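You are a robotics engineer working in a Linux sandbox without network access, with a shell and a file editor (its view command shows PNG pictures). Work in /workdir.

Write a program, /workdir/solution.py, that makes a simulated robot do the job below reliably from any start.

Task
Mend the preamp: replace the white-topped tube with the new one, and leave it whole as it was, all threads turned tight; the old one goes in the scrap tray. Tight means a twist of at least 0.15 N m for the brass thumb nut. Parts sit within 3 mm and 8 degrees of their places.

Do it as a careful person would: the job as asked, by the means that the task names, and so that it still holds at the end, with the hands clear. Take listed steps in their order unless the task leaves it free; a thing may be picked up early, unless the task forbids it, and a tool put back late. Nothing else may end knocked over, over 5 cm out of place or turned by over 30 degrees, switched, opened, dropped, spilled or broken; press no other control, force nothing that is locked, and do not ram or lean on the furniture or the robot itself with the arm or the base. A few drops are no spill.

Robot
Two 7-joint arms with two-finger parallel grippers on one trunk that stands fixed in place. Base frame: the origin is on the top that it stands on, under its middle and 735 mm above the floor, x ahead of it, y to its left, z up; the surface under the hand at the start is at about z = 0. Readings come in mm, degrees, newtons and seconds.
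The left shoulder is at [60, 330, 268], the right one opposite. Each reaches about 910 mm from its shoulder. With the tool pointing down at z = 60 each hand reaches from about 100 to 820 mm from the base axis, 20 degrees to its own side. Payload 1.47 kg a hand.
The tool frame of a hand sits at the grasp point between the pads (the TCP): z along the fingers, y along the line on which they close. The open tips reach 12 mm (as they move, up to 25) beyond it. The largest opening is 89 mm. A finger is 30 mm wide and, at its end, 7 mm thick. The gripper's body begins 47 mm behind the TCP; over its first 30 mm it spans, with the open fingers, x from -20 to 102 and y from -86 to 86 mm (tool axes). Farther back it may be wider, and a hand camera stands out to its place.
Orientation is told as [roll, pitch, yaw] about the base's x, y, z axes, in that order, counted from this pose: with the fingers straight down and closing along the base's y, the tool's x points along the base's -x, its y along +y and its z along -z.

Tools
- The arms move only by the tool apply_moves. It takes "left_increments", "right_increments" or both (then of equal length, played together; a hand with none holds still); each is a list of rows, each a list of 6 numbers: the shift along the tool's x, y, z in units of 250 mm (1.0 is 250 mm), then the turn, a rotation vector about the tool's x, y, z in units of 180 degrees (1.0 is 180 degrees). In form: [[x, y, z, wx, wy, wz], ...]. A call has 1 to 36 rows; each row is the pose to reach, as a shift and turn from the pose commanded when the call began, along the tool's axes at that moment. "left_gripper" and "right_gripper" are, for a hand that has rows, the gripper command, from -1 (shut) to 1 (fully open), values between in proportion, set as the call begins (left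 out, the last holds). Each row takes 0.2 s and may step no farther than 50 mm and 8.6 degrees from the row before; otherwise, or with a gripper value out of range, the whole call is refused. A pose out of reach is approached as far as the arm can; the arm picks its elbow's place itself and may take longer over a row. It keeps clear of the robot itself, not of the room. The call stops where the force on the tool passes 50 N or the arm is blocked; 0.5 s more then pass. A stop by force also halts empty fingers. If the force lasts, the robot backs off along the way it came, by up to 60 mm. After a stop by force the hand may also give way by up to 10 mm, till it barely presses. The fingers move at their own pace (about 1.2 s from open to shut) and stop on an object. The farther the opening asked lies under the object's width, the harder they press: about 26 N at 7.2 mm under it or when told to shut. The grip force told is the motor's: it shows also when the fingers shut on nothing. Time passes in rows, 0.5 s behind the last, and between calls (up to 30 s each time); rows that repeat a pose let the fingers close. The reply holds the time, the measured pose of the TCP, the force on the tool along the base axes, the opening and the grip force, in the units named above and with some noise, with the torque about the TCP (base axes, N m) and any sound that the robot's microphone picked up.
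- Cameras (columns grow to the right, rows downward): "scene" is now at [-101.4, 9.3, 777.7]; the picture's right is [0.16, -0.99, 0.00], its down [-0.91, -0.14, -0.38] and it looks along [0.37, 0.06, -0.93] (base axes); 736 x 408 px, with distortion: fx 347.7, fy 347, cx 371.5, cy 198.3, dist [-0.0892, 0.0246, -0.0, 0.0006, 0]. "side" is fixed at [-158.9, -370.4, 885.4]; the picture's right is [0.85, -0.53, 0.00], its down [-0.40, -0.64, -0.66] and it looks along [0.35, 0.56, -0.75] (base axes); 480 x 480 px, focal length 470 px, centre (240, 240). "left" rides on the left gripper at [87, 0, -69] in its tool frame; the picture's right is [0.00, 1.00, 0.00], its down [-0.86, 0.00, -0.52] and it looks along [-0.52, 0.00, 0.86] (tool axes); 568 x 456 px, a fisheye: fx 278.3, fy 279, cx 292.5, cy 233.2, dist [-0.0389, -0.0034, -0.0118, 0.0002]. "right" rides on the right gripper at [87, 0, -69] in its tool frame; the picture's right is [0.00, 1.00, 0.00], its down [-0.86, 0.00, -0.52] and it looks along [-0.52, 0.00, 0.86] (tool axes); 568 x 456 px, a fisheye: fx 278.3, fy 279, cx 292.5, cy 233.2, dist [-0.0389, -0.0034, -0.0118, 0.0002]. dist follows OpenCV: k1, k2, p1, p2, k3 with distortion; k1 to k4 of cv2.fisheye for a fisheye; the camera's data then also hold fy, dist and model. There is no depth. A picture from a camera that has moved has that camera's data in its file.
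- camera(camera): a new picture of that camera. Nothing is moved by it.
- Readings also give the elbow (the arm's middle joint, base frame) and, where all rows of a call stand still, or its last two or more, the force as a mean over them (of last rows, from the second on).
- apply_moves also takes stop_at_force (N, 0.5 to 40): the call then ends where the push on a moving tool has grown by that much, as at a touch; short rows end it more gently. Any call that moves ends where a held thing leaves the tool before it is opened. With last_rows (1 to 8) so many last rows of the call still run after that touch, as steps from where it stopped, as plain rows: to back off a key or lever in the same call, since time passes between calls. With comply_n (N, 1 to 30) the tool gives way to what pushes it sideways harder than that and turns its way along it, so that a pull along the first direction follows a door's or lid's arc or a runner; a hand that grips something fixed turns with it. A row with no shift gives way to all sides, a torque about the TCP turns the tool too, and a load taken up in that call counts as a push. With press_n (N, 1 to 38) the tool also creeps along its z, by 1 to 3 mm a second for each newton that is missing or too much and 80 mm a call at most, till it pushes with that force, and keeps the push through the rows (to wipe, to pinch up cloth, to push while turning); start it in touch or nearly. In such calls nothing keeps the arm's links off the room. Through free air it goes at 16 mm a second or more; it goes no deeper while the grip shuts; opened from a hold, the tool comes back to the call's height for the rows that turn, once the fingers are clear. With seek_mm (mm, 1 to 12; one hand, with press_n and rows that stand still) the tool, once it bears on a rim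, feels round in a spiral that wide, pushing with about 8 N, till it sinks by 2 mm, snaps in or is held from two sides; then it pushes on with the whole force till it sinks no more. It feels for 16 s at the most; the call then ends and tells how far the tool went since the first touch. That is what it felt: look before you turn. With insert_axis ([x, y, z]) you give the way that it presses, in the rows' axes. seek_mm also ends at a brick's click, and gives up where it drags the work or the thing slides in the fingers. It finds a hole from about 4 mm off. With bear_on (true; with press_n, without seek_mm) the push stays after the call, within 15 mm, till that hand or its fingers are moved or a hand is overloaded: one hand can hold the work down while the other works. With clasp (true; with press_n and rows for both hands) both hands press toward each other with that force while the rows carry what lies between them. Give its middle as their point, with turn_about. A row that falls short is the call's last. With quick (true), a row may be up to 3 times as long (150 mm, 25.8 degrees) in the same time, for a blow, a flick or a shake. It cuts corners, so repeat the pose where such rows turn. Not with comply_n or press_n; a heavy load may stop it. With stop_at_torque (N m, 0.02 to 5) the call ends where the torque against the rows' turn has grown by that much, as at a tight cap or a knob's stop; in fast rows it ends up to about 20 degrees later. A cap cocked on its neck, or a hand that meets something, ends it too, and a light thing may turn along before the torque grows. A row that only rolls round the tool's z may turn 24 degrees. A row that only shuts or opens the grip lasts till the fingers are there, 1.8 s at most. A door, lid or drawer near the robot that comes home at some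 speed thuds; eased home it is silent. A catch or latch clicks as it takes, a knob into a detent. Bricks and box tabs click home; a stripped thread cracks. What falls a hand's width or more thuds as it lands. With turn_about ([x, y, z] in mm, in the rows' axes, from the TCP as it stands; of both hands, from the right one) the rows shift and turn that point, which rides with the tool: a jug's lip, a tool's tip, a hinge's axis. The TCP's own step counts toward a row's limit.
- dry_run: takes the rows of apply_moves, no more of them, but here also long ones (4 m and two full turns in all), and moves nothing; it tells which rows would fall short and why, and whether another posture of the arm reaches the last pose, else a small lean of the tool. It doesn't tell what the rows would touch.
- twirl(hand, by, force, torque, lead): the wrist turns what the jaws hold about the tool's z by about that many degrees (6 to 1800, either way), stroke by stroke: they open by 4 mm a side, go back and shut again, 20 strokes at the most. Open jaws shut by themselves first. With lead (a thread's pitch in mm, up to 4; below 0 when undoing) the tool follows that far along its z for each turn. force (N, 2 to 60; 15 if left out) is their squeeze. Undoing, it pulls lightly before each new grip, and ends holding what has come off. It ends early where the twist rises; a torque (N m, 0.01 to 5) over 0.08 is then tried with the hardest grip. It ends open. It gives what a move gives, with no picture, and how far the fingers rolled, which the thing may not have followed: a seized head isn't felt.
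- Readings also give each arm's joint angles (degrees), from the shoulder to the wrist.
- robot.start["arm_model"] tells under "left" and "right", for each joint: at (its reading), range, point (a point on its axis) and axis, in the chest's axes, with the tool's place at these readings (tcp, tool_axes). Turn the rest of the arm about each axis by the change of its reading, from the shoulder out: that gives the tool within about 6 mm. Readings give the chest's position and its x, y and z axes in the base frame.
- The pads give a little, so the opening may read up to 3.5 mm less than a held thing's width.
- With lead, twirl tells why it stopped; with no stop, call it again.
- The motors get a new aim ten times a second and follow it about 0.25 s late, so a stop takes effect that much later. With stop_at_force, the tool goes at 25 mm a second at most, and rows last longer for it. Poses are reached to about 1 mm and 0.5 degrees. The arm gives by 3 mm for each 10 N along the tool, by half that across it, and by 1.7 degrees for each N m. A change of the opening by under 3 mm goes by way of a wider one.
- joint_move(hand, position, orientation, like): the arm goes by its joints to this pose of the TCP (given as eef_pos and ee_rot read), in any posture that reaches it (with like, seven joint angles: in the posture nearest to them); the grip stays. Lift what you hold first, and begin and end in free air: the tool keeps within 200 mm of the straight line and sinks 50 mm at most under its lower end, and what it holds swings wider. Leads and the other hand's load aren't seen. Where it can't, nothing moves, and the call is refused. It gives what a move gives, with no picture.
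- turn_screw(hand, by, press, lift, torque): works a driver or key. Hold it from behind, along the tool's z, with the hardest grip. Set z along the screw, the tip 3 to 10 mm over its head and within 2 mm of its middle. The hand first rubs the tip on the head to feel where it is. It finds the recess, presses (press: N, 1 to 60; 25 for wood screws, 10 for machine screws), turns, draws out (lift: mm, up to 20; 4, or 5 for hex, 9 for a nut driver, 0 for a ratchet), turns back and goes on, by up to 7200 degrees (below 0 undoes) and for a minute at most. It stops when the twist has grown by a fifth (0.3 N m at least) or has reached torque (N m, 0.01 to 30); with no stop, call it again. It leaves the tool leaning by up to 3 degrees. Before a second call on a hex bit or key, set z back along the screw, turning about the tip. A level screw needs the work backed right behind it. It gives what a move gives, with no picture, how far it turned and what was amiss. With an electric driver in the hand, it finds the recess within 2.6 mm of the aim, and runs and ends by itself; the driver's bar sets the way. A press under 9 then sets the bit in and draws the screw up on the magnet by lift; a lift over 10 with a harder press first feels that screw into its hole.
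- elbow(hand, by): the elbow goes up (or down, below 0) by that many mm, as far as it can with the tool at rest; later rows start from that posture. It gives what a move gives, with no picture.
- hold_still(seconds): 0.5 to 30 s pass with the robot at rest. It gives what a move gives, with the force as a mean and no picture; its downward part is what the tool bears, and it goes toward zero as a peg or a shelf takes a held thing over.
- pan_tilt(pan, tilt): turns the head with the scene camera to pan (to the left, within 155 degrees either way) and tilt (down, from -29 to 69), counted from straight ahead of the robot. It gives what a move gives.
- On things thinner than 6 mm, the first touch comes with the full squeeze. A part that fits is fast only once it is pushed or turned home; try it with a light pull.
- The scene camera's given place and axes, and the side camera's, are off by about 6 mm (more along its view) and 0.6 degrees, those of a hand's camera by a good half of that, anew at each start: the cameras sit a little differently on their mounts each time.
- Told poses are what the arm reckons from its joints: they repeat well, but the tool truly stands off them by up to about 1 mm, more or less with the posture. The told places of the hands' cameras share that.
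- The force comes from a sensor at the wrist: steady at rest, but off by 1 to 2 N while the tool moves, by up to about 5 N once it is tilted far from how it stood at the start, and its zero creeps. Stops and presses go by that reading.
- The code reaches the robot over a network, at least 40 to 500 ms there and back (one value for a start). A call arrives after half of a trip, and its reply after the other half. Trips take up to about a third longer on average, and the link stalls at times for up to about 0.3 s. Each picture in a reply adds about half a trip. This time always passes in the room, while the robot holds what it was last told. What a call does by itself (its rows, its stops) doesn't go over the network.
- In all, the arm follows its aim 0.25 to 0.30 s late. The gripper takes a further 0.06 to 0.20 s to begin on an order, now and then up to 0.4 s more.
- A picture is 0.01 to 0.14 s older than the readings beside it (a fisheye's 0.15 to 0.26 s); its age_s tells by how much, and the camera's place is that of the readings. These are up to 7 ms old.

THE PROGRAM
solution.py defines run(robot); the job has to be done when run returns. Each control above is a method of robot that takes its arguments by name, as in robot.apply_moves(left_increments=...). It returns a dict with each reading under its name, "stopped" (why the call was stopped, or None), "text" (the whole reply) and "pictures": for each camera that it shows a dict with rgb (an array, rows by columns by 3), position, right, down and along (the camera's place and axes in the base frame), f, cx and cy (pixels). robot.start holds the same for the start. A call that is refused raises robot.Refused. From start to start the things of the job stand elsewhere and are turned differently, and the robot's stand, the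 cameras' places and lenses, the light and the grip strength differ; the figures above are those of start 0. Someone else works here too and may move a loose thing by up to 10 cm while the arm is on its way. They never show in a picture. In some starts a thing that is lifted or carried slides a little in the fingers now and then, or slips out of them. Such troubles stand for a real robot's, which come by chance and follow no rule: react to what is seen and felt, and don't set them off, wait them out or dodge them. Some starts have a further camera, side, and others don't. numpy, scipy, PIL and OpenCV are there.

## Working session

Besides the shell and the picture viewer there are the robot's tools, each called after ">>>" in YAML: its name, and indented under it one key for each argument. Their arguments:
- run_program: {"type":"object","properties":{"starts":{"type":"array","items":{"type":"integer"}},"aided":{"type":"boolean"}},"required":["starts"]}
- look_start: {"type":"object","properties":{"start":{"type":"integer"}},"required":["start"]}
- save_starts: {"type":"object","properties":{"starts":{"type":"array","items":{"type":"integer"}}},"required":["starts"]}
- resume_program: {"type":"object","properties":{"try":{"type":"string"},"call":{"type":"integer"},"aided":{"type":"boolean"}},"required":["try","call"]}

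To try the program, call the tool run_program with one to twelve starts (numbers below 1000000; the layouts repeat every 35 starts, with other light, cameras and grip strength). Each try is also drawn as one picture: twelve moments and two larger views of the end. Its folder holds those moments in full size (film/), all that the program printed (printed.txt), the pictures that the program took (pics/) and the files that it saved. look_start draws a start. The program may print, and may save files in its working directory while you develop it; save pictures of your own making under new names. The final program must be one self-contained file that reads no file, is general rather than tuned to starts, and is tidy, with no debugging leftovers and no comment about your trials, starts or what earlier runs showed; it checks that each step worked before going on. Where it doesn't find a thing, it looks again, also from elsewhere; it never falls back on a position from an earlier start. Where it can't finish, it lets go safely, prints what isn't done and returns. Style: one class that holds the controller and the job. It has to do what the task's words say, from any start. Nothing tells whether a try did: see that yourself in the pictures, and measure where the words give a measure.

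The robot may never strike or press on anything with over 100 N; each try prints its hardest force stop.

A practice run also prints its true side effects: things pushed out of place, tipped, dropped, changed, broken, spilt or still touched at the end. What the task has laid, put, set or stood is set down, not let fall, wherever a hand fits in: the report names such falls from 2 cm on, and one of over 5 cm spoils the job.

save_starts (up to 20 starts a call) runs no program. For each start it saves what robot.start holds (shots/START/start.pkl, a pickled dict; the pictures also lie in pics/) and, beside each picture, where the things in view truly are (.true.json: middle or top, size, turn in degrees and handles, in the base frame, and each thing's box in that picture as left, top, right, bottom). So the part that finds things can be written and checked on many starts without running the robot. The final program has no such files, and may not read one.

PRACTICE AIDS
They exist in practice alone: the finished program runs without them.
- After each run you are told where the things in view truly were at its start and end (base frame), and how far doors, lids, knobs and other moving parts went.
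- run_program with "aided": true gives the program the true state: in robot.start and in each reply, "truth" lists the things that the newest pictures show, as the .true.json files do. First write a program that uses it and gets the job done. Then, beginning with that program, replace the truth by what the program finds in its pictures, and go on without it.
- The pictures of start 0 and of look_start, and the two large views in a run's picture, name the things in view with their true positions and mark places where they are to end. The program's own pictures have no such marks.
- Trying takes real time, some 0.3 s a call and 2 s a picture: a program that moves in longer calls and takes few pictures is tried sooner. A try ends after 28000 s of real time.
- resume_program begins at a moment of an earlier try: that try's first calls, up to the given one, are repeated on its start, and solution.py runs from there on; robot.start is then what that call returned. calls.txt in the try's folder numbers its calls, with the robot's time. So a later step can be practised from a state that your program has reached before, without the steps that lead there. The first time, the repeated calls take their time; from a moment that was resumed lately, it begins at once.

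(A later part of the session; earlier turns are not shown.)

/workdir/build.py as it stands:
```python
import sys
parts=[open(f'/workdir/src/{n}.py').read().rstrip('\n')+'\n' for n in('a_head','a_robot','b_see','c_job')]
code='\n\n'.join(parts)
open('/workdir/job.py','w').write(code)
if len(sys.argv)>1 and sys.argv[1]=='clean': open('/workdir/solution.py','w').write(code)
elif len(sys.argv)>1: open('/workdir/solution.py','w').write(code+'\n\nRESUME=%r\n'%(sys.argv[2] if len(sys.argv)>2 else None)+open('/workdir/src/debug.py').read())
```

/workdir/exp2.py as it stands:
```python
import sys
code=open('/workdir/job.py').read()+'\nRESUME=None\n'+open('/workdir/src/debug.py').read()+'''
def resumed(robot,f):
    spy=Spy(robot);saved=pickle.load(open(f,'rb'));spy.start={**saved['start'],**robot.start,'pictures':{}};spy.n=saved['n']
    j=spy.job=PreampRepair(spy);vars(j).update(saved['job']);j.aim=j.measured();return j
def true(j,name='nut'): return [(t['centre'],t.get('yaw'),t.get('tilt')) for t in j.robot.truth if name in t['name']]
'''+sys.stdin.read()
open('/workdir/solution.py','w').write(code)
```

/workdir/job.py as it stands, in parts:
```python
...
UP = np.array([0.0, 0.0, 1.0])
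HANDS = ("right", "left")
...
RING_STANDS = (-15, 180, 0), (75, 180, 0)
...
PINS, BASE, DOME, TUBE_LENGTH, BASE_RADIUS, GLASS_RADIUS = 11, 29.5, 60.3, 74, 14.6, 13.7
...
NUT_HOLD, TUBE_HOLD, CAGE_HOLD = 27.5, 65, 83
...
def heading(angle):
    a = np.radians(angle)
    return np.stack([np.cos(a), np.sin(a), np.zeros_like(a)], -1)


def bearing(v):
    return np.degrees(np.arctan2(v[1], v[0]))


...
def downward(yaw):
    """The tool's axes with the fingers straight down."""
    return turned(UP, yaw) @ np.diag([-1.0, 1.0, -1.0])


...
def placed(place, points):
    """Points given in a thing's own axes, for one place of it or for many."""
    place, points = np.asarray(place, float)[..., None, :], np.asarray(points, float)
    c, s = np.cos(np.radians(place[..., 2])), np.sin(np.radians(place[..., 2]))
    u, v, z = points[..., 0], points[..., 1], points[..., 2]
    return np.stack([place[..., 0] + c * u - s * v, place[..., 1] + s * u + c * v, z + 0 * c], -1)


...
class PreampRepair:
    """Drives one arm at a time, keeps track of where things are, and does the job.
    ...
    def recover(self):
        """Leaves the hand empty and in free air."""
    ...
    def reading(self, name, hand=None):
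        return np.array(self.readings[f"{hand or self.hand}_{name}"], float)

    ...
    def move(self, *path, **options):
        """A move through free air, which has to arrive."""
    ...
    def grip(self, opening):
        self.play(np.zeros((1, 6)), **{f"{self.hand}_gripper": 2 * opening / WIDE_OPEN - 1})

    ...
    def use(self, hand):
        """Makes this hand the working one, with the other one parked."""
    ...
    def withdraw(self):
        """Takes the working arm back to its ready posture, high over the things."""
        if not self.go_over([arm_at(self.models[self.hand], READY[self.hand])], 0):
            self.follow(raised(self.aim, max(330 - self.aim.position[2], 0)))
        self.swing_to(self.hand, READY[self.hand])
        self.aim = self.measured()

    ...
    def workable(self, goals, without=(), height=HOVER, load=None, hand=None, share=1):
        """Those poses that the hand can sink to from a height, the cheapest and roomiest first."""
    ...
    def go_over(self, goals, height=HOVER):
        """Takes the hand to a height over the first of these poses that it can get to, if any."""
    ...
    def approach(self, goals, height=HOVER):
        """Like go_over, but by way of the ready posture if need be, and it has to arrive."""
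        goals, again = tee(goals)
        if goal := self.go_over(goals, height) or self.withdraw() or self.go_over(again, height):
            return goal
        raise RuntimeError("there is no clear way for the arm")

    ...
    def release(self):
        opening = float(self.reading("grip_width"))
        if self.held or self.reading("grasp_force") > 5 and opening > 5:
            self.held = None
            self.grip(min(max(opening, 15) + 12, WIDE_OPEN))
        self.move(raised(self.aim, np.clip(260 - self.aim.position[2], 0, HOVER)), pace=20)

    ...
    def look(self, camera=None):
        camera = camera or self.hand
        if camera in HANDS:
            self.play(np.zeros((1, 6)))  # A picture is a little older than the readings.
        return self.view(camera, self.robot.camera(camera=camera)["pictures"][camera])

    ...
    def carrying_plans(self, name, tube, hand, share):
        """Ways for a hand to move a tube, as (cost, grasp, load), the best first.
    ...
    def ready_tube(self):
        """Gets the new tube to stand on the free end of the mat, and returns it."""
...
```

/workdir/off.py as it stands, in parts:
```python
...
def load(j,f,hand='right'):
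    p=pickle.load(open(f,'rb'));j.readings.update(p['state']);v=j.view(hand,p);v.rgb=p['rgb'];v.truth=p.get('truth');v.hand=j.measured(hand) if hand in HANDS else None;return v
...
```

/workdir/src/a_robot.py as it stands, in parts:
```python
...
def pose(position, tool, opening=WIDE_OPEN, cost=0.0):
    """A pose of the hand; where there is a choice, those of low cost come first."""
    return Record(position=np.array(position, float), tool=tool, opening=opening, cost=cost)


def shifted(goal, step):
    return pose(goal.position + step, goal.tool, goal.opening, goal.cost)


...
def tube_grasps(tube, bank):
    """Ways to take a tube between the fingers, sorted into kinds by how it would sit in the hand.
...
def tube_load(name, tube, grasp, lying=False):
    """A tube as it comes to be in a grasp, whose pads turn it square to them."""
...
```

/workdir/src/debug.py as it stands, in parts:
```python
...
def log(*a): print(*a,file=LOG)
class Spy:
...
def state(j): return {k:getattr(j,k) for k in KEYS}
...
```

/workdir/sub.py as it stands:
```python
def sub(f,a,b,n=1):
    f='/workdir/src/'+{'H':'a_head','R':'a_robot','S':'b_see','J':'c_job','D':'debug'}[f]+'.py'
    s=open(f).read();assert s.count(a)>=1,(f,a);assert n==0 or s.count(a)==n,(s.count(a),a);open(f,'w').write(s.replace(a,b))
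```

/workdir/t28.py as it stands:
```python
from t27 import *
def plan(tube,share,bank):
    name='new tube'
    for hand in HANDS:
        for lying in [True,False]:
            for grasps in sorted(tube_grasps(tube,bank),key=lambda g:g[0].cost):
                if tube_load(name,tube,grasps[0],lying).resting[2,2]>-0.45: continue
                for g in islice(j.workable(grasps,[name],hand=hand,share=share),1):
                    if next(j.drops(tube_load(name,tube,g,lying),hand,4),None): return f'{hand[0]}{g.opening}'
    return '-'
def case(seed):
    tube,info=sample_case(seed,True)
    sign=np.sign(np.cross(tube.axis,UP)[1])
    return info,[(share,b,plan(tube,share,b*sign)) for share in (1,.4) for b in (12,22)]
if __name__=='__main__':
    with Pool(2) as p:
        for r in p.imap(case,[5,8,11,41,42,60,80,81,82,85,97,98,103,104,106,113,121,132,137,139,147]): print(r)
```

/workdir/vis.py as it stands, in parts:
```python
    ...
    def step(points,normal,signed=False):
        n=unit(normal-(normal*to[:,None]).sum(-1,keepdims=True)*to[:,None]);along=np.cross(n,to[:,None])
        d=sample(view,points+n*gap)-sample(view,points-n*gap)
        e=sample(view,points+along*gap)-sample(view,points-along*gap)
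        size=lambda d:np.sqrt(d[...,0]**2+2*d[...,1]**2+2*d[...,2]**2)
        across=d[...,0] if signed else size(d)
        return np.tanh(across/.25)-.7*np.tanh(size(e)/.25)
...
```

```bash
cd /workdir; python3 - <<'EOF'
from sub import sub
sub('H','''# How far the TCP is over the underside''','''# The same for a tube: how far the hand may bank round its length, and that share.
TUBE_REACHES = ((0,), 1), ((22, -22), 1), ((0, 22, -22), 0.4)
# How far the TCP is over the underside''')
sub('R','''    """Ways to take a tube between the fingers, sorted into kinds by how it would sit in the hand.

    The hand may bank to one side, round the length of a lying tube.
    """
''','''    """Ways to take a tube between the fingers, sorted into kinds by how it would sit in the hand."""
''')
sub('J','''    def carrying_plans(self, name, tube, hand, share):''','''    def carrying_plans(self, name, tube, hand, banks, share):''')
sub('J','''        plans, kinds = [], tube_grasps(tube)
''','''        plans, kinds = [], [grasps for bank in banks for grasps in tube_grasps(tube, bank)]
''')
sub('J','''        for share in (1, 0.4):
            plans = {hand: self.carrying_plans(name, tube, hand, share) for hand in HANDS}
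''','''        for reach in TUBE_REACHES:
            plans = {hand: self.carrying_plans(name, tube, hand, *reach) for hand in HANDS}
''')
EOF
python3 build.py; cat > x_bank.py <<'EOF'
TUBE_REACHES=(((22,-22),1),((0,),1))
def run(robot):
    spy=Spy(robot);j=spy.job=PreampRepair(spy)
    take=j.take_tube
    def told(tube,grasp,load):
        log('@@ grasp bank',round(float(np.degrees(np.arcsin(grasp.tool[2,1])))),'opening',grasp.opening,'tool z',grasp.tool[:,2].round(2).tolist(),'tube in tool',((tube.centre-grasp.position)@grasp.tool).round(1),'lying',load.lying,j.hand,'tilt',tube.tilt)
        take(tube,grasp,load);j.look();j.look('scene')
        log('@@ lifted',j.reading('grip_width'),true(j,'tube'))
    j.take_tube=told
    def go(words,step,n=3):
        for _ in range(n):
            log('##',words,'after call',spy.n,time.strftime('%H:%M:%S'))
            try: step();return True
            except (RuntimeError,robot.Refused) as e: log('!!',e);j.recover()
        return False
    go('survey',j.survey);log('@@ result',go('ready',j.ready_tube),true(j,'tube'));j.withdraw()
EOF
python3 exp2.py < x_bank.py
```

```text
(no output)
```

>>> run_program:
  starts: [10,18,22,24,2,6,29]
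  aided: true

```text
start 10: the program ran to its end; ended at 583 s after 261 calls; force stops 0; side effects: none; picture: runs/047_start10/film.png
truly, at the start (base frame, mm): tube cage middle [245.0, 250.0, 81.0], turned -90.0 degrees; tube middle [245.0, 276.0, 77.0], turned -90.0 degrees; tube middle [331.0, 598.0, 15.0], turned 66.0 degrees; brass thumb nut middle [245.0, 318.0, 129.0], turned -90.0 degrees; brass thumb nut middle [245.0, 182.0, 129.0], turned -90.0 degrees; white-topped tube middle [245.0, 224.0, 77.0], turned -90.0 degrees; scrap tray top [244.0, -194.0, 4.0], turned -109.0 degrees; orange band t-shirt middle [445.0, -172.0, 36.0], its own corners (two of the hem, then the upper outer ends) [[524.0, -173.0, 2.0], [452.0, -183.0, 2.0], [398.0, -80.0, 1.0], [500.0, -255.0, 1.0]], the middle of its top edge [363.0, -159.0, 5.0], 19% lying open; preamp leaflet middle [544.0, 217.0, 133.0], turned -86.0 degrees; teal band t-shirt middle [455.0, 672.0, 36.0], its own corners (two of the hem, then the upper outer ends) [[376.0, 672.0, 2.0], [448.0, 683.0, 2.0], [502.0, 579.0, 1.0], [400.0, 755.0, 1.0]], the middle of its top edge [537.0, 659.0, 5.0], 19% lying open; scrap tray middle [244.0, -194.0, 14.0], turned -109.0 degrees; tube preamp middle [269.0, 250.0, 72.0], turned -90.0 degrees
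truly, at the end (base frame, mm): tube cage middle [245.0, 250.0, 81.0], turned -90.0 degrees; tube middle [245.0, 276.0, 77.0], turned -90.0 degrees; tube middle [339.0, 35.0, 46.0], turned -64.0 degrees; brass thumb nut middle [245.0, 318.0, 129.0], turned -90.0 degrees; brass thumb nut middle [245.0, 182.0, 129.0], turned -90.0 degrees; white-topped tube middle [245.0, 224.0, 77.0], turned -90.0 degrees; scrap tray top [244.0, -194.0, 4.0], turned -109.0 degrees; orange band t-shirt middle [445.0, -172.0, 36.0], its own corners (two of the hem, then the upper outer ends) [[524.0, -173.0, 2.0], [452.0, -183.0, 2.0], [398.0, -80.0, 1.0], [500.0, -255.0, 1.0]], the middle of its top edge [363.0, -159.0, 5.0], 19% lying open; scrap tray middle [244.0, -194.0, 14.0], turned -109.0 degrees; preamp leaflet middle [544.0, 217.0, 133.0], turned -86.0 degrees; tube preamp middle [269.0, 250.0, 72.0], turned -90.0 degrees

start 18: the program ran to its end; ended at 281 s after 135 calls; force stops 0; side effects: none; picture: runs/047_start18/film.png
truly, at the start (base frame, mm): tube cage middle [195.0, 150.0, 81.0], turned -90.0 degrees; tube middle [195.0, 176.0, 77.0], turned -90.0 degrees; tube middle [209.0, 291.0, 23.0], turned -39.0 degrees; brass thumb nut middle [195.0, 218.0, 129.0], turned -90.0 degrees; brass thumb nut middle [195.0, 82.0, 129.0], turned -90.0 degrees; white-topped tube middle [195.0, 124.0, 77.0], turned -90.0 degrees; scrap tray top [223.0, -291.0, 4.0], turned -96.0 degrees; preamp leaflet middle [505.0, 98.0, 133.0], turned -89.0 degrees; teal band t-shirt middle [405.0, 572.0, 36.0], its own corners (two of the hem, then the upper outer ends) [[326.0, 572.0, 2.0], [398.0, 583.0, 2.0], [452.0, 479.0, 1.0], [350.0, 655.0, 1.0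]], the middle of its top edge [487.0, 559.0, 5.0], 19% lying open; tube preamp middle [219.0, 150.0, 72.0], turned -90.0 degrees; orange band t-shirt middle [395.0, -272.0, 36.0], its own corners (two of the hem, then the upper outer ends) [[474.0, -272.0, 2.0], [402.0, -283.0, 2.0], [348.0, -179.0, 1.0], [450.0, -355.0, 1.0]], the middle of its top edge [313.0, -259.0, 5.0], 19% lying open; preamp board middle [225.0, 150.0, 12.0], turned -90.0 degrees
truly, at the end (base frame, mm): tube cage middle [195.0, 150.0, 81.0], turned -90.0 degrees; tube middle [195.0, 176.0, 77.0], turned -90.0 degrees; tube middle [288.0, -63.0, 46.0], turned -18.0 degrees; brass thumb nut middle [195.0, 218.0, 129.0], turned -90.0 degrees; brass thumb nut middle [195.0, 82.0, 129.0], turned -90.0 degrees; white-topped tube middle [195.0, 124.0, 77.0], turned -90.0 degrees; scrap tray top [223.0, -291.0, 4.0], turned -96.0 degrees; preamp leaflet middle [505.0, 98.0, 133.0], turned -89.0 degrees; tube preamp middle [219.0, 150.0, 72.0], turned -90.0 degrees; orange band t-shirt middle [395.0, -272.0, 36.0], its own corners (two of the hem, then the upper outer ends) [[474.0, -272.0, 2.0], [402.0, -283.0, 2.0], [348.0, -179.0, 1.0], [450.0, -355.0, 1.0]], the middle of its top edge [313.0, -259.0, 5.0], 19% lying open; preamp board middle [225.0, 150.0, 12.0], turned -90.0 degrees

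start 22: the program ran to its end; ended at 319 s after 138 calls; force stops 0; side effects: none; picture: runs/047_start22/film.png
truly, at the start (base frame, mm): tube cage middle [245.0, 200.0, 81.0], turned -90.0 degrees; tube middle [245.0, 226.0, 77.0], turned -90.0 degrees; tube middle [244.0, 339.0, 23.0], turned -36.0 degrees; brass thumb nut middle [245.0, 268.0, 129.0], turned -90.0 degrees; brass thumb nut middle [245.0, 132.0, 129.0], turned -90.0 degrees; white-topped tube middle [245.0, 174.0, 77.0], turned -90.0 degrees; scrap tray top [257.0, -227.0, 4.0], turned -113.0 degrees; preamp leaflet middle [503.0, 109.0, 133.0], turned -91.0 degrees; tube preamp middle [269.0, 200.0, 72.0], turned -90.0 degrees; preamp board middle [275.0, 200.0, 12.0], turned -90.0 degrees; teal band t-shirt middle [455.0, 622.0, 36.0], its own corners (two of the hem, then the upper outer ends) [[376.0, 622.0, 2.0], [448.0, 633.0, 2.0], [502.0, 529.0, 1.0], [400.0, 705.0, 1.0]], the middle of its top edge [537.0, 609.0, 5.0], 19% lying open
truly, at the end (base frame, mm): tube cage middle [245.0, 200.0, 81.0], turned -90.0 degrees; tube middle [245.0, 226.0, 77.0], turned -90.0 degrees; tube middle [335.0, -16.0, 46.0], turned -38.0 degrees; brass thumb nut middle [245.0, 268.0, 129.0], turned -90.0 degrees; brass thumb nut middle [245.0, 132.0, 129.0], turned -90.0 degrees; white-topped tube middle [245.0, 174.0, 77.0], turned -90.0 degrees; scrap tray top [257.0, -227.0, 4.0], turned -113.0 degrees; preamp leaflet middle [503.0, 109.0, 133.0], turned -91.0 degrees; orange band t-shirt middle [445.0, -222.0, 36.0], its own corners (two of the hem, then the upper outer ends) [[524.0, -223.0, 2.0], [452.0, -233.0, 2.0], [398.0, -130.0, 1.0], [500.0, -305.0, 1.0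]], the middle of its top edge [363.0, -209.0, 5.0], 19% lying open; tube preamp middle [269.0, 200.0, 72.0], turned -90.0 degrees; scrap tray middle [257.0, -227.0, 14.0], turned -113.0 degrees; preamp board middle [275.0, 200.0, 12.0], turned -90.0 degrees

start 24: the program ran to its end; ended at 294 s after 160 calls; force stops 0; side effects: none; picture: runs/047_start24/film.png
truly, at the start (base frame, mm): tube cage middle [245.0, 200.0, 81.0], turned -90.0 degrees; tube middle [245.0, 226.0, 77.0], turned -90.0 degrees; tube middle [155.0, 404.0, 14.0], turned 51.0 degrees; brass thumb nut middle [245.0, 268.0, 129.0], turned -90.0 degrees; brass thumb nut middle [245.0, 132.0, 129.0], turned -90.0 degrees; white-topped tube middle [245.0, 174.0, 77.0], turned -90.0 degrees; scrap tray top [201.0, -217.0, 4.0], turned -83.0 degrees; teal band t-shirt middle [455.0, 622.0, 36.0], its own corners (two of the hem, then the upper outer ends) [[376.0, 622.0, 2.0], [448.0, 633.0, 2.0], [502.0, 529.0, 1.0], [400.0, 705.0, 1.0]], the middle of its top edge [537.0, 609.0, 5.0], 19% lying open; preamp leaflet middle [520.0, 222.0, 133.0], turned -101.0 degrees; tube preamp middle [269.0, 200.0, 72.0], turned -90.0 degrees; preamp board middle [275.0, 200.0, 12.0], turned -90.0 degrees
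truly, at the end (base frame, mm): tube cage middle [245.0, 200.0, 81.0], turned -90.0 degrees; tube middle [245.0, 226.0, 77.0], turned -90.0 degrees; tube middle [339.0, -12.0, 46.0], turned -47.0 degrees; brass thumb nut middle [245.0, 268.0, 129.0], turned -90.0 degrees; brass thumb nut middle [245.0, 132.0, 129.0], turned -90.0 degrees; white-topped tube middle [245.0, 174.0, 77.0], turned -90.0 degrees; scrap tray top [201.0, -217.0, 4.0], turned -83.0 degrees; orange band t-shirt middle [445.0, -222.0, 36.0], its own corners (two of the hem, then the upper outer ends) [[524.0, -223.0, 2.0], [452.0, -233.0, 2.0], [398.0, -130.0, 1.0], [500.0, -305.0, 1.0]], the middle of its top edge [363.0, -209.0, 5.0], 19% lying open; preamp leaflet middle [520.0, 222.0, 133.0], turned -101.0 degrees; tube preamp middle [269.0, 200.0, 72.0], turned -90.0 degrees; scrap tray middle [201.0, -217.0, 14.0], turned -83.0 degrees; preamp board middle [275.0, 200.0, 12.0], turned -90.0 degrees

start 2: the program ran to its end; ended at 479 s after 230 calls; force stops 0; side effects: none; picture: runs/047_start2/film.png
truly, at the start (base frame, mm): tube cage middle [245.0, 200.0, 81.0], turned -90.0 degrees; tube middle [245.0, 226.0, 77.0], turned -90.0 degrees; tube middle [338.0, 330.0, 36.0], turned -170.0 degrees; brass thumb nut middle [245.0, 268.0, 129.0], turned -90.0 degrees; brass thumb nut middle [245.0, 132.0, 129.0], turned -90.0 degrees; white-topped tube middle [245.0, 174.0, 77.0], turned -90.0 degrees; scrap tray top [239.0, -235.0, 4.0], turned -82.0 degrees; preamp leaflet middle [529.0, 218.0, 133.0], turned -96.0 degrees; orange band t-shirt middle [445.0, -222.0, 36.0], its own corners (two of the hem, then the upper outer ends) [[524.0, -223.0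, 2.0], [452.0, -233.0, 2.0], [398.0, -130.0, 1.0], [500.0, -305.0, 1.0]], the middle of its top edge [363.0, -209.0, 5.0], 19% lying open; teal band t-shirt middle [455.0, 622.0, 36.0], its own corners (two of the hem, then the upper outer ends) [[376.0, 622.0, 2.0], [448.0, 633.0, 2.0], [502.0, 529.0, 1.0], [400.0, 705.0, 1.0]], the middle of its top edge [537.0, 609.0, 5.0], 19% lying open; tube preamp middle [269.0, 200.0, 72.0], turned -90.0 degrees; preamp board middle [275.0, 200.0, 12.0], turned -90.0 degrees
truly, at the end (base frame, mm): tube cage middle [245.0, 200.0, 81.0], turned -90.0 degrees; tube middle [245.0, 226.0, 77.0], turned -90.0 degrees; tube middle [337.0, -14.0, 46.0], turned -117.0 degrees; brass thumb nut middle [245.0, 268.0, 129.0], turned -90.0 degrees; brass thumb nut middle [245.0, 132.0, 129.0], turned -90.0 degrees; white-topped tube middle [245.0, 174.0, 77.0], turned -90.0 degrees; scrap tray top [239.0, -235.0, 4.0], turned -82.0 degrees; orange band t-shirt middle [445.0, -222.0, 36.0], its own corners (two of the hem, then the upper outer ends) [[524.0, -223.0, 2.0], [452.0, -233.0, 2.0], [398.0, -130.0, 1.0], [500.0, -305.0, 1.0]], the middle of its top edge [363.0, -209.0, 5.0], 19% lying open; preamp leaflet middle [529.0, 218.0, 133.0], turned -96.0 degrees; tube preamp middle [269.0, 200.0, 72.0], turned -90.0 degrees; scrap tray middle [239.0, -235.0, 14.0], turned -82.0 degrees; preamp board middle [275.0, 200.0, 12.0], turned -90.0 degrees

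start 6: the program ran to its end; ended at 313 s after 150 calls; force stops 0; side effects: none; picture: runs/047_start6/film.png
truly, at the start (base frame, mm): tube cage middle [195.0, 150.0, 81.0], turned -90.0 degrees; tube middle [240.0, 283.0, 35.0], turned -54.0 degrees; brass thumb nut middle [195.0, 218.0, 129.0], turned -90.0 degrees; brass thumb nut middle [195.0, 82.0, 129.0], turned -90.0 degrees; scrap tray top [221.0, -213.0, 4.0], turned -86.0 degrees; teal band t-shirt middle [405.0, 572.0, 36.0], its own corners (two of the hem, then the upper outer ends) [[326.0, 572.0, 2.0], [398.0, 583.0, 2.0], [452.0, 479.0, 1.0], [350.0, 655.0, 1.0]], the middle of its top edge [487.0, 559.0, 5.0], 19% lying open; preamp leaflet middle [491.0, 109.0, 133.0], turned -89.0 degrees; tube preamp middle [219.0, 150.0, 72.0], turned -90.0 degrees; preamp board middle [225.0, 150.0, 12.0], turned -90.0 degrees
truly, at the end (base frame, mm): tube cage middle [195.0, 150.0, 81.0], turned -90.0 degrees; tube middle [195.0, 176.0, 77.0], turned -90.0 degrees; tube middle [296.0, -71.0, 46.0], turned 53.0 degrees; brass thumb nut middle [195.0, 218.0, 129.0], turned -90.0 degrees; brass thumb nut middle [195.0, 82.0, 129.0], turned -90.0 degrees; white-topped tube middle [195.0, 124.0, 77.0], turned -90.0 degrees; scrap tray top [221.0, -213.0, 4.0], turned -86.0 degrees; preamp leaflet middle [491.0, 109.0, 133.0], turned -89.0 degrees; tube preamp middle [219.0, 150.0, 72.0], turned -90.0 degrees; orange band t-shirt middle [395.0, -272.0, 36.0], its own corners (two of the hem, then the upper outer ends) [[474.0, -273.0, 2.0], [402.0, -283.0, 2.0], [348.0, -180.0, 1.0], [450.0, -355.0, 1.0]], the middle of its top edge [313.0, -259.0, 5.0], 19% lying open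; scrap tray middle [221.0, -213.0, 14.0], turned -86.0 degrees; preamp board middle [225.0, 150.0, 12.0], turned -90.0 degrees

start 29: the program ran to its end; ended at 317 s after 147 calls; force stops 0; side effects: none; picture: runs/047_start29/film.png
truly, at the start (base frame, mm): tube cage middle [245.0, 200.0, 81.0], turned -90.0 degrees; tube middle [245.0, 226.0, 77.0], turned -90.0 degrees; tube middle [341.0, 331.0, 36.0], turned -31.0 degrees; brass thumb nut middle [245.0, 268.0, 129.0], turned -90.0 degrees; brass thumb nut middle [245.0, 132.0, 129.0], turned -90.0 degrees; white-topped tube middle [245.0, 174.0, 77.0], turned -90.0 degrees; scrap tray top [222.0, -244.0, 4.0], turned -68.0 degrees; preamp leaflet middle [556.0, 114.0, 133.0], turned -78.0 degrees; tube preamp middle [269.0, 200.0, 72.0], turned -90.0 degrees; preamp board middle [275.0, 200.0, 12.0], turned -90.0 degrees; teal band t-shirt middle [455.0, 622.0, 36.0], its own corners (two of the hem, then the upper outer ends) [[376.0, 622.0, 2.0], [448.0, 633.0, 2.0], [502.0, 529.0, 1.0], [400.0, 705.0, 1.0]], the middle of its top edge [537.0, 609.0, 5.0], 19% lying open
truly, at the end (base frame, mm): tube cage middle [245.0, 200.0, 81.0], turned -90.0 degrees; tube middle [245.0, 226.0, 77.0], turned -90.0 degrees; tube middle [337.0, -17.0, 46.0], turned -9.0 degrees; brass thumb nut middle [245.0, 268.0, 129.0], turned -90.0 degrees; brass thumb nut middle [245.0, 132.0, 129.0], turned -90.0 degrees; white-topped tube middle [245.0, 174.0, 77.0], turned -90.0 degrees; scrap tray top [222.0, -244.0, 4.0], turned -68.0 degrees; preamp leaflet middle [556.0, 114.0, 133.0], turned -78.0 degrees; orange band t-shirt middle [445.0, -222.0, 36.0], its own corners (two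 of the hem, then the upper outer ends) [[524.0, -223.0, 2.0], [452.0, -233.0, 2.0], [398.0, -130.0, 1.0], [500.0, -305.0, 1.0]], the middle of its top edge [363.0, -209.0, 5.0], 19% lying open; tube preamp middle [269.0, 200.0, 72.0], turned -90.0 degrees; scrap tray middle [222.0, -244.0, 14.0], turned -68.0 degrees; preamp board middle [275.0, 200.0, 12.0], turned -90.0 degrees
```

```bash
cd /workdir; for s in 10 18 22 24 2 6 29; do echo == $s; grep '^@@\|^!!\|thud\|heard' runs/047_start$s/log.txt | cut -c1-330; done
```

```text
== 10
@@ grasp bank -21 opening 46 tool z [0.07, -0.39, -0.92] tube in tool [ 3.2 -0.2 27.5] lying True left tilt 91.7
@@ lifted 29.7 [([245.0, 250.0, 81.0], -90.0, 0), ([245.0, 276.0, 77.0], -90.0, 0), ([330.0, 596.0, 84.0], 67.0, 92), ([245.0, 224.0, 77.0], -90.0, 0), ([269.0, 250.0, 72.0], -90.0, 0)]
@@ grasp bank -22 opening 54 tool z [0.58, 0.13, -0.8] tube in tool [ 0.8  0.  35.4] lying False right tilt 91.7
!! the new tube slipped out
@@ grasp bank -22 opening 54 tool z [0.59, -0.05, -0.8] tube in tool [ 0.8 -0.  35.4] lying False right tilt 91.7
@@ lifted 24.1 [([245.0, 250.0, 81.0], -90.0, 0), ([245.0, 276.0, 77.0], -90.0, 0), ([264.0, 27.0, 92.0], -20.0, 93), ([245.0, 224.0, 77.0], -90.0, 0), ([269.0, 250.0, 72.0], -90.0, 0)]
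@@ grasp bank -21 opening 54 tool z [0.07, -0.36, -0.93] tube in tool [10.7  0.  24.5] lying True right tilt 103.6
@@ lifted 26.7 [([245.0, 250.0, 81.0], -90.0, 0), ([245.0, 276.0, 77.0], -90.0, 0), ([387.0, 35.0, 89.0], -109.0, 103), ([245.0, 224.0, 77.0], -90.0, 0), ([269.0, 250.0, 72.0], -90.0, 0)]
@@ grasp bank -22 opening 54 tool z [0.56, 0.2, -0.8] tube in tool [ 0.8  0.  35.4] lying False right tilt 91.7
@@ lifted 25.1 [([245.0, 250.0, 81.0], -90.0, 0), ([245.0, 276.0, 77.0], -90.0, 0), ([285.0, 57.0, 93.0], 139.0, 92), ([245.0, 224.0, 77.0], -90.0, 0), ([269.0, 250.0, 72.0], -90.0, 0)]
@@ result True [([245.0, 250.0, 81.0], -90.0, 0), ([245.0, 276.0, 77.0], -90.0, 0), ([339.0, 35.0, 46.0], -64.0, 0), ([245.0, 224.0, 77.0], -90.0, 0), ([269.0, 250.0, 72.0], -90.0, 0)]
== 18
@@ grasp bank -21 opening 46 tool z [-0.39, 0.07, -0.92] tube in tool [-11.8  -3.5  32. ] lying True left tilt 91.7
@@ lifted 28.9 [([195.0, 150.0, 81.0], -90.0, 0), ([195.0, 176.0, 77.0], -90.0, 0), ([209.0, 290.0, 92.0], -34.0, 93), ([195.0, 124.0, 77.0], -90.0, 0), ([219.0, 150.0, 72.0], -90.0, 0)]
@@ grasp bank 22 opening 54 tool z [0.68, 0.33, -0.65] tube in tool [-7.6 -0.  35.1] lying False right tilt 91.7
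@@ lifted 25.2 [([195.0, 150.0, 81.0], -90.0, 0), ([195.0, 176.0, 77.0], -90.0, 0), ([203.0, -54.0, 93.0], -31.0, 92), ([195.0, 124.0, 77.0], -90.0, 0), ([219.0, 150.0, 72.0], -90.0, 0)]
@@ result True [([195.0, 150.0, 81.0], -90.0, 0), ([195.0, 176.0, 77.0], -90.0, 0), ([288.0, -63.0, 46.0], -18.0, 0), ([195.0, 124.0, 77.0], -90.0, 0), ([219.0, 150.0, 72.0], -90.0, 0)]
== 22
@@ grasp bank 21 opening 46 tool z [-0.52, -0.13, -0.84] tube in tool [ 4.9  3.5 36.8] lying True left tilt 91.7
@@ lifted 29.1 [([245.0, 200.0, 81.0], -90.0, 0), ([245.0, 226.0, 77.0], -90.0, 0), ([244.0, 339.0, 94.0], -36.0, 92), ([245.0, 174.0, 77.0], -90.0, 0), ([269.0, 200.0, 72.0], -90.0, 0)]
@@ grasp bank -22 opening 54 tool z [0.59, 0.1, -0.8] tube in tool [11.4 -0.  29.7] lying False right tilt 91.7
@@ lifted 25.7 [([245.0, 200.0, 81.0], -90.0, 0), ([245.0, 226.0, 77.0], -90.0, 0), ([252.0, -3.0, 93.0], -32.0, 92), ([245.0, 174.0, 77.0], -90.0, 0), ([269.0, 200.0, 72.0], -90.0, 0)]
@@ result True [([245.0, 200.0, 81.0], -90.0, 0), ([245.0, 226.0, 77.0], -90.0, 0), ([335.0, -16.0, 46.0], -38.0, 0), ([245.0, 174.0, 77.0], -90.0, 0), ([269.0, 200.0, 72.0], -90.0, 0)]
== 24
@@ grasp bank 22 opening 46 tool z [-0.43, -0.21, -0.88] tube in tool [-3.8 -1.9 31.6] lying True left tilt 91.7
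@@ lifted 30.0 [([245.0, 200.0, 81.0], -90.0, 0), ([245.0, 226.0, 77.0], -90.0, 0), ([156.0, 404.0, 84.0], 50.0, 92), ([245.0, 174.0, 77.0], -90.0, 0), ([269.0, 200.0, 72.0], -90.0, 0)]
@@ grasp bank -22 opening 54 tool z [0.6, 0.03, -0.8] tube in tool [ 0.8 -0.  35.4] lying False right tilt 91.7
@@ lifted 25.6 [([245.0, 200.0, 81.0], -90.0, 0), ([245.0, 226.0, 77.0], -90.0, 0), ([295.0, -1.0, 94.0], 113.0, 92), ([245.0, 174.0, 77.0], -90.0, 0), ([269.0, 200.0, 72.0], -90.0, 0)]
@@ result True [([245.0, 200.0, 81.0], -90.0, 0), ([245.0, 226.0, 77.0], -90.0, 0), ([339.0, -12.0, 46.0], -47.0, 0), ([245.0, 174.0, 77.0], -90.0, 0), ([269.0, 200.0, 72.0], -90.0, 0)]
== 2
@@ grasp bank 0 opening 42 tool z [0.0, 0.0, -1.0] tube in tool [-7.  -0.   6.3] lying True left tilt 50.8
@@ lifted 30.0 [([245.0, 200.0, 81.0], -90.0, 0), ([245.0, 226.0, 77.0], -90.0, 0), ([338.0, 330.0, 106.0], -170.0, 53), ([245.0, 174.0, 77.0], -90.0, 0), ([269.0, 200.0, 72.0], -90.0, 0)]
@@ grasp bank 22 opening 54 tool z [-0.01, 0.6, -0.8] tube in tool [ 0.8 -0.  35.4] lying False right tilt 91.7
@@ lifted 25.6 [([245.0, 200.0, 81.0], -90.0, 0), ([245.0, 226.0, 77.0], -90.0, 0), ([283.0, 9.0, 94.0], 146.0, 92), ([245.0, 174.0, 77.0], -90.0, 0), ([269.0, 200.0, 72.0], -90.0, 0)]
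@@ grasp bank 20 opening 54 tool z [0.07, -0.41, -0.91] tube in tool [ 2.8  0.  34.1] lying True right tilt 111.10000000000001
@@ lifted 29.6 [([245.0, 200.0, 81.0], -90.0, 0), ([245.0, 226.0, 77.0], -90.0, 0), ([374.0, -35.0, 91.0], -125.0, 107), ([245.0, 174.0, 77.0], -90.0, 0), ([269.0, 200.0, 72.0], -90.0, 0)]
@@ grasp bank -22 opening 54 tool z [0.56, 0.21, -0.8] tube in tool [ 0.8 -0.  35.4] lying False right tilt 91.7
@@ lifted 25.2 [([245.0, 200.0, 81.0], -90.0, 0), ([245.0, 226.0, 77.0], -90.0, 0), ([282.0, 6.0, 94.0], 144.0, 92), ([245.0, 174.0, 77.0], -90.0, 0), ([269.0, 200.0, 72.0], -90.0, 0)]
@@ result True [([245.0, 200.0, 81.0], -90.0, 0), ([245.0, 226.0, 77.0], -90.0, 0), ([337.0, -14.0, 46.0], -117.0, 0), ([245.0, 174.0, 77.0], -90.0, 0), ([269.0, 200.0, 72.0], -90.0, 0)]
== 6
@@ grasp bank 17 opening 46 tool z [0.17, -0.33, -0.93] tube in tool [10.  -1.8 16.3] lying True right tilt 52.3
@@ lifted 27.0 [([195.0, 150.0, 81.0], -90.0, 0), ([241.0, 281.0, 105.0], -62.0, 57), ([219.0, 150.0, 72.0], -90.0, 0)]
@@ grasp bank 22 opening 54 tool z [0.01, 0.6, -0.8] tube in tool [ 0.8  0.  35.4] lying False right tilt 91.7
@@ lifted 25.5 [([195.0, 150.0, 81.0], -90.0, 0), ([240.0, -43.0, 93.0], -30.0, 92), ([219.0, 150.0, 72.0], -90.0, 0)]
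@@ result True [([195.0, 150.0, 81.0], -90.0, 0), ([296.0, -71.0, 46.0], 53.0, 0), ([219.0, 150.0, 72.0], -90.0, 0)]
== 29
@@ grasp bank 0 opening 42 tool z [0.11, -0.24, -0.97] tube in tool [-15.3   0.    4.6] lying True left tilt 49.3
@@ lifted 29.6 [([245.0, 200.0, 81.0], -90.0, 0), ([245.0, 226.0, 77.0], -90.0, 0), ([341.0, 331.0, 105.0], -30.0, 55), ([245.0, 174.0, 77.0], -90.0, 0), ([269.0, 200.0, 72.0], -90.0, 0)]
@@ grasp bank -22 opening 54 tool z [0.56, 0.21, -0.8] tube in tool [ 0.8  0.  35.4] lying False right tilt 91.7
@@ lifted 25.2 [([245.0, 200.0, 81.0], -90.0, 0), ([245.0, 226.0, 77.0], -90.0, 0), ([286.0, 12.0, 93.0], -30.0, 92), ([245.0, 174.0, 77.0], -90.0, 0), ([269.0, 200.0, 72.0], -90.0, 0)]
@@ result True [([245.0, 200.0, 81.0], -90.0, 0), ([245.0, 226.0, 77.0], -90.0, 0), ([337.0, -17.0, 46.0], -9.0, 0), ([245.0, 174.0, 77.0], -90.0, 0), ([269.0, 200.0, 72.0], -90.0, 0)]
```

```bash
cd /workdir; python3 - <<'EOF'
from sub import sub
sub('R','''        for lean in range(-60, 61, 15):
            tool = banked''','''        for lean in (-15, 0, 15) if bank else range(-60, 61, 15):
            tool = banked''')
sub('R','''np.abs(tool[2]) @ (15, opening / 2 + 7, 12.8)''','''np.abs(tool[2]) @ (15, 25, 12.8)''')
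EOF
python3 build.py; time python3 t28.py; sed -n '/^def tube_grasps/,/^def carried/p' src/a_robot.py
```

```text
((5, [245.0, 200.0], 42, 137, 157), [(1, 12, 'l42'), (1, 22, 'l36'), (0.4, 12, 'l36'), (0.4, 22, 'l36')])
((8, [245.0, 200.0], -26, 143, 6), [(1, 12, 'l46'), (1, 22, 'l46'), (0.4, 12, 'l46'), (0.4, 22, 'l46')])
((11, [195.0, 150.0], 93, 122, 168), [(1, 12, '-'), (1, 22, '-'), (0.4, 12, '-'), (0.4, 22, '-')])
((41, [245.0, 200.0], 72, 128, 334), [(1, 12, '-'), (1, 22, '-'), (0.4, 12, '-'), (0.4, 22, 'l36')])
((42, [195.0, 150.0], 80, 128, 8), [(1, 12, '-'), (1, 22, '-'), (0.4, 12, '-'), (0.4, 22, 'l36')])
((60, [245.0, 200.0], 11, 133, 155), [(1, 12, '-'), (1, 22, 'l46'), (0.4, 12, '-'), (0.4, 22, 'l46')])
((80, [245.0, 250.0], -27, 143, 336), [(1, 12, '-'), (1, 22, '-'), (0.4, 12, '-'), (0.4, 22, '-')])
((81, [195.0, 150.0], 68, 133, 162), [(1, 12, '-'), (1, 22, '-'), (0.4, 12, '-'), (0.4, 22, '-')])
((82, [245.0, 200.0], 90, 134, 353), [(1, 12, '-'), (1, 22, 'l46'), (0.4, 12, '-'), (0.4, 22, 'l46')])
((85, [245.0, 200.0], 44, 129, 189), [(1, 12, '-'), (1, 22, '-'), (0.4, 12, '-'), (0.4, 22, 'l36')])
((97, [195.0, 150.0], -28, 138, 322), [(1, 12, '-'), (1, 22, '-'), (0.4, 12, '-'), (0.4, 22, '-')])
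((98, [245.0, 200.0], -78, 108, 89), [(1, 12, '-'), (1, 22, '-'), (0.4, 12, '-'), (0.4, 22, '-')])
((103, [245.0, 200.0], 41, 132, 13), [(1, 12, '-'), (1, 22, 'l36'), (0.4, 12, '-'), (0.4, 22, 'l46')])
((104, [245.0, 200.0], 83, 135, 174), [(1, 12, '-'), (1, 22, 'l46'), (0.4, 12, '-'), (0.4, 22, 'l46')])
((106, [245.0, 200.0], 98, 124, 141), [(1, 12, '-'), (1, 22, '-'), (0.4, 12, '-'), (0.4, 22, 'l54')])
((113, [245.0, 200.0], -74, 111, 255), [(1, 12, '-'), (1, 22, '-'), (0.4, 12, '-'), (0.4, 22, '-')])
((121, [245.0, 200.0], -22, 134, 11), [(1, 12, '-'), (1, 22, '-'), (0.4, 12, '-'), (0.4, 22, 'l46')])
((132, [245.0, 250.0], 67, 133, 342), [(1, 12, 'l36'), (1, 22, '-'), (0.4, 12, 'l36'), (0.4, 22, 'l36')])
((137, [245.0, 200.0], 7, 129, 169), [(1, 12, '-'), (1, 22, '-'), (0.4, 12, '-'), (0.4, 22, '-')])
((139, [245.0, 200.0], -78, 140, 305), [(1, 12, '-'), (1, 22, '-'), (0.4, 12, '-'), (0.4, 22, 'r36')])
((147, [195.0, 150.0], 24, 122, 2), [(1, 12, '-'), (1, 22, '-'), (0.4, 12, '-'), (0.4, 22, '-')])
def tube_grasps(tube, bank):
    """Ways to take a tube between the fingers, sorted into kinds by how it would sit in the hand."""
    if tube.tilt == 0:
        choices = [(yaw, 53, 45, 0) for yaw in range(0, 360, 15)]
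    else:
        choices = [(bearing(tube.axis) + flip + skew, along, opening, cost + (48 - along) / 7)
                   for flip in (0, 180) for along in (48, 36, 28, 20)
                   for skew, opening, cost in ((0, 54, 0), (0, 42, 2), (0, 36, 5), (12, 46, 5), (-12, 46, 5))]
    kinds, banked = defaultdict(list), turned(tube.axis, bank)
    for yaw, along, opening, cost in choices:
        for lean in (-15, 0, 15) if bank else range(-60, 61, 15):
            tool = banked @ downward(yaw) @ turned((0, 1, 0), lean)
            fingers = tool[:, 2]
            position = tube.centre + tube.axis * (along - TUBE_LENGTH / 2) - 12 * fingers
            grasp = pose(position, tool, opening, cost + (lean / 15) ** 2 / 2 + abs(lean) / 10)
            grasps = kinds[(along, *np.round(tube.axis @ tool, 1)[::2])]
            if tube.tilt <= 65:
                grasps.append(grasp)
                continue
            # The fingers' corners reach only so deep under the middle of a lying tube.
            corner, up = np.abs(tool[2]) @ (15, 25, 12.8), banked[:, 2] / banked[2, 2]
            for depth, extra in ((10.5, 0), (4, 6), (-1.5, 20))[:1 if bank else 3 if abs(lean) <= 15 else 2]:
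                grasps.append(pose(position + up * (corner - depth), tool, opening, grasp.cost + extra))
    return list(kinds.values())


def carried(name, points, grasp, righting=np.eye(3), lying=False):
real	0m22.719s
user	0m43.253s
sys	0m0.150s
```

```bash
cd /workdir; cat > x_topple.py <<'EOF'
def run(robot):
    spy=Spy(robot);j=spy.job=PreampRepair(spy);name='new tube'
    rng=np.random.default_rng(int(abs(robot.start['right_eef_pos'][0]*1000+robot.start['left_eef_pos'][1]*10))+SEED)
    take=j.take_tube
    def where(): return [((np.array(t['centre'])-np.r_[j.preamp[:2],0]).round().tolist(),t.get('yaw'),t.get('tilt')) for t in spy.truth if t['name']=='tube' and abs(t['centre'][2]-77)>1.5]
    def told(tube,grasp,load):
        log('@@   grasp bank',round(float(np.degrees(np.arcsin(grasp.tool[2,1])))),'opening',grasp.opening,'tool z',grasp.tool[:,2].round(2).tolist(),'lying',load.lying,j.hand,'seen',(tube.centre-np.r_[j.preamp[:2],0]).round(),'tilt',round(tube.tilt),'az',round(bearing(tube.axis)),'true',where())
        take(tube,grasp,load)
    def go(words,step,n=3):
        for _ in range(n):
            log('##',words,'after call',spy.n,time.strftime('%H:%M:%S'))
            pickle.dump(dict(job=state(j),n=spy.n,done=[],start={k:v for k,v in spy.start.items() if k!='pictures'}),open(f's{spy.n:04d}.pkl','wb'))
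            try: step();return True
            except (RuntimeError,robot.Refused) as e: log('!!',e);j.recover()
        return False
    def scatter():
        tube=j.tube;j.use('left')
        hold=tube.centre+UP*(TUBE_HOLD-TUBE_LENGTH/2)
        grasp=j.approach(j.workable([pose(hold,downward(y),45) for y in range(0,360,15)],[name]))
        take(tube,grasp,tube_load(name,tube,grasp))
        for _ in range(30):
            way=rng.uniform(180,360) if rng.random()<0.7 else rng.uniform(0,180)
            p=placed(j.board,[RING_STANDS[rng.integers(2)]+heading(way)*rng.uniform(12,24)])[0];p[2]=24+TUBE_HOLD+2
            if j.go_over(j.workable([pose(p,downward(y),80,rng.uniform(0,9)) for y in range(0,360,15)],[name]),40): break
        j.move(shifted(j.aim,-40*UP),pace=8);j.held=None;j.grip(80);j.release()
        j.last_seen.pop(name);j.loose.pop(name,None);j.withdraw();j.look('scene')
        log('@@ toppled',where())
    j.take_tube=told
    def ready(): j.tube=j.ready_tube()
    go('survey',j.survey)
    while True:
        n0=spy.n;ok=go('ready',ready);log('@@ result',ok,spy.n-n0)
        if not ok or spy.n>850 or not go('scatter',scatter,1): break
    j.withdraw()
SEED=0
EOF
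python3 exp2.py < x_topple.py
```

```text
(no output)
```

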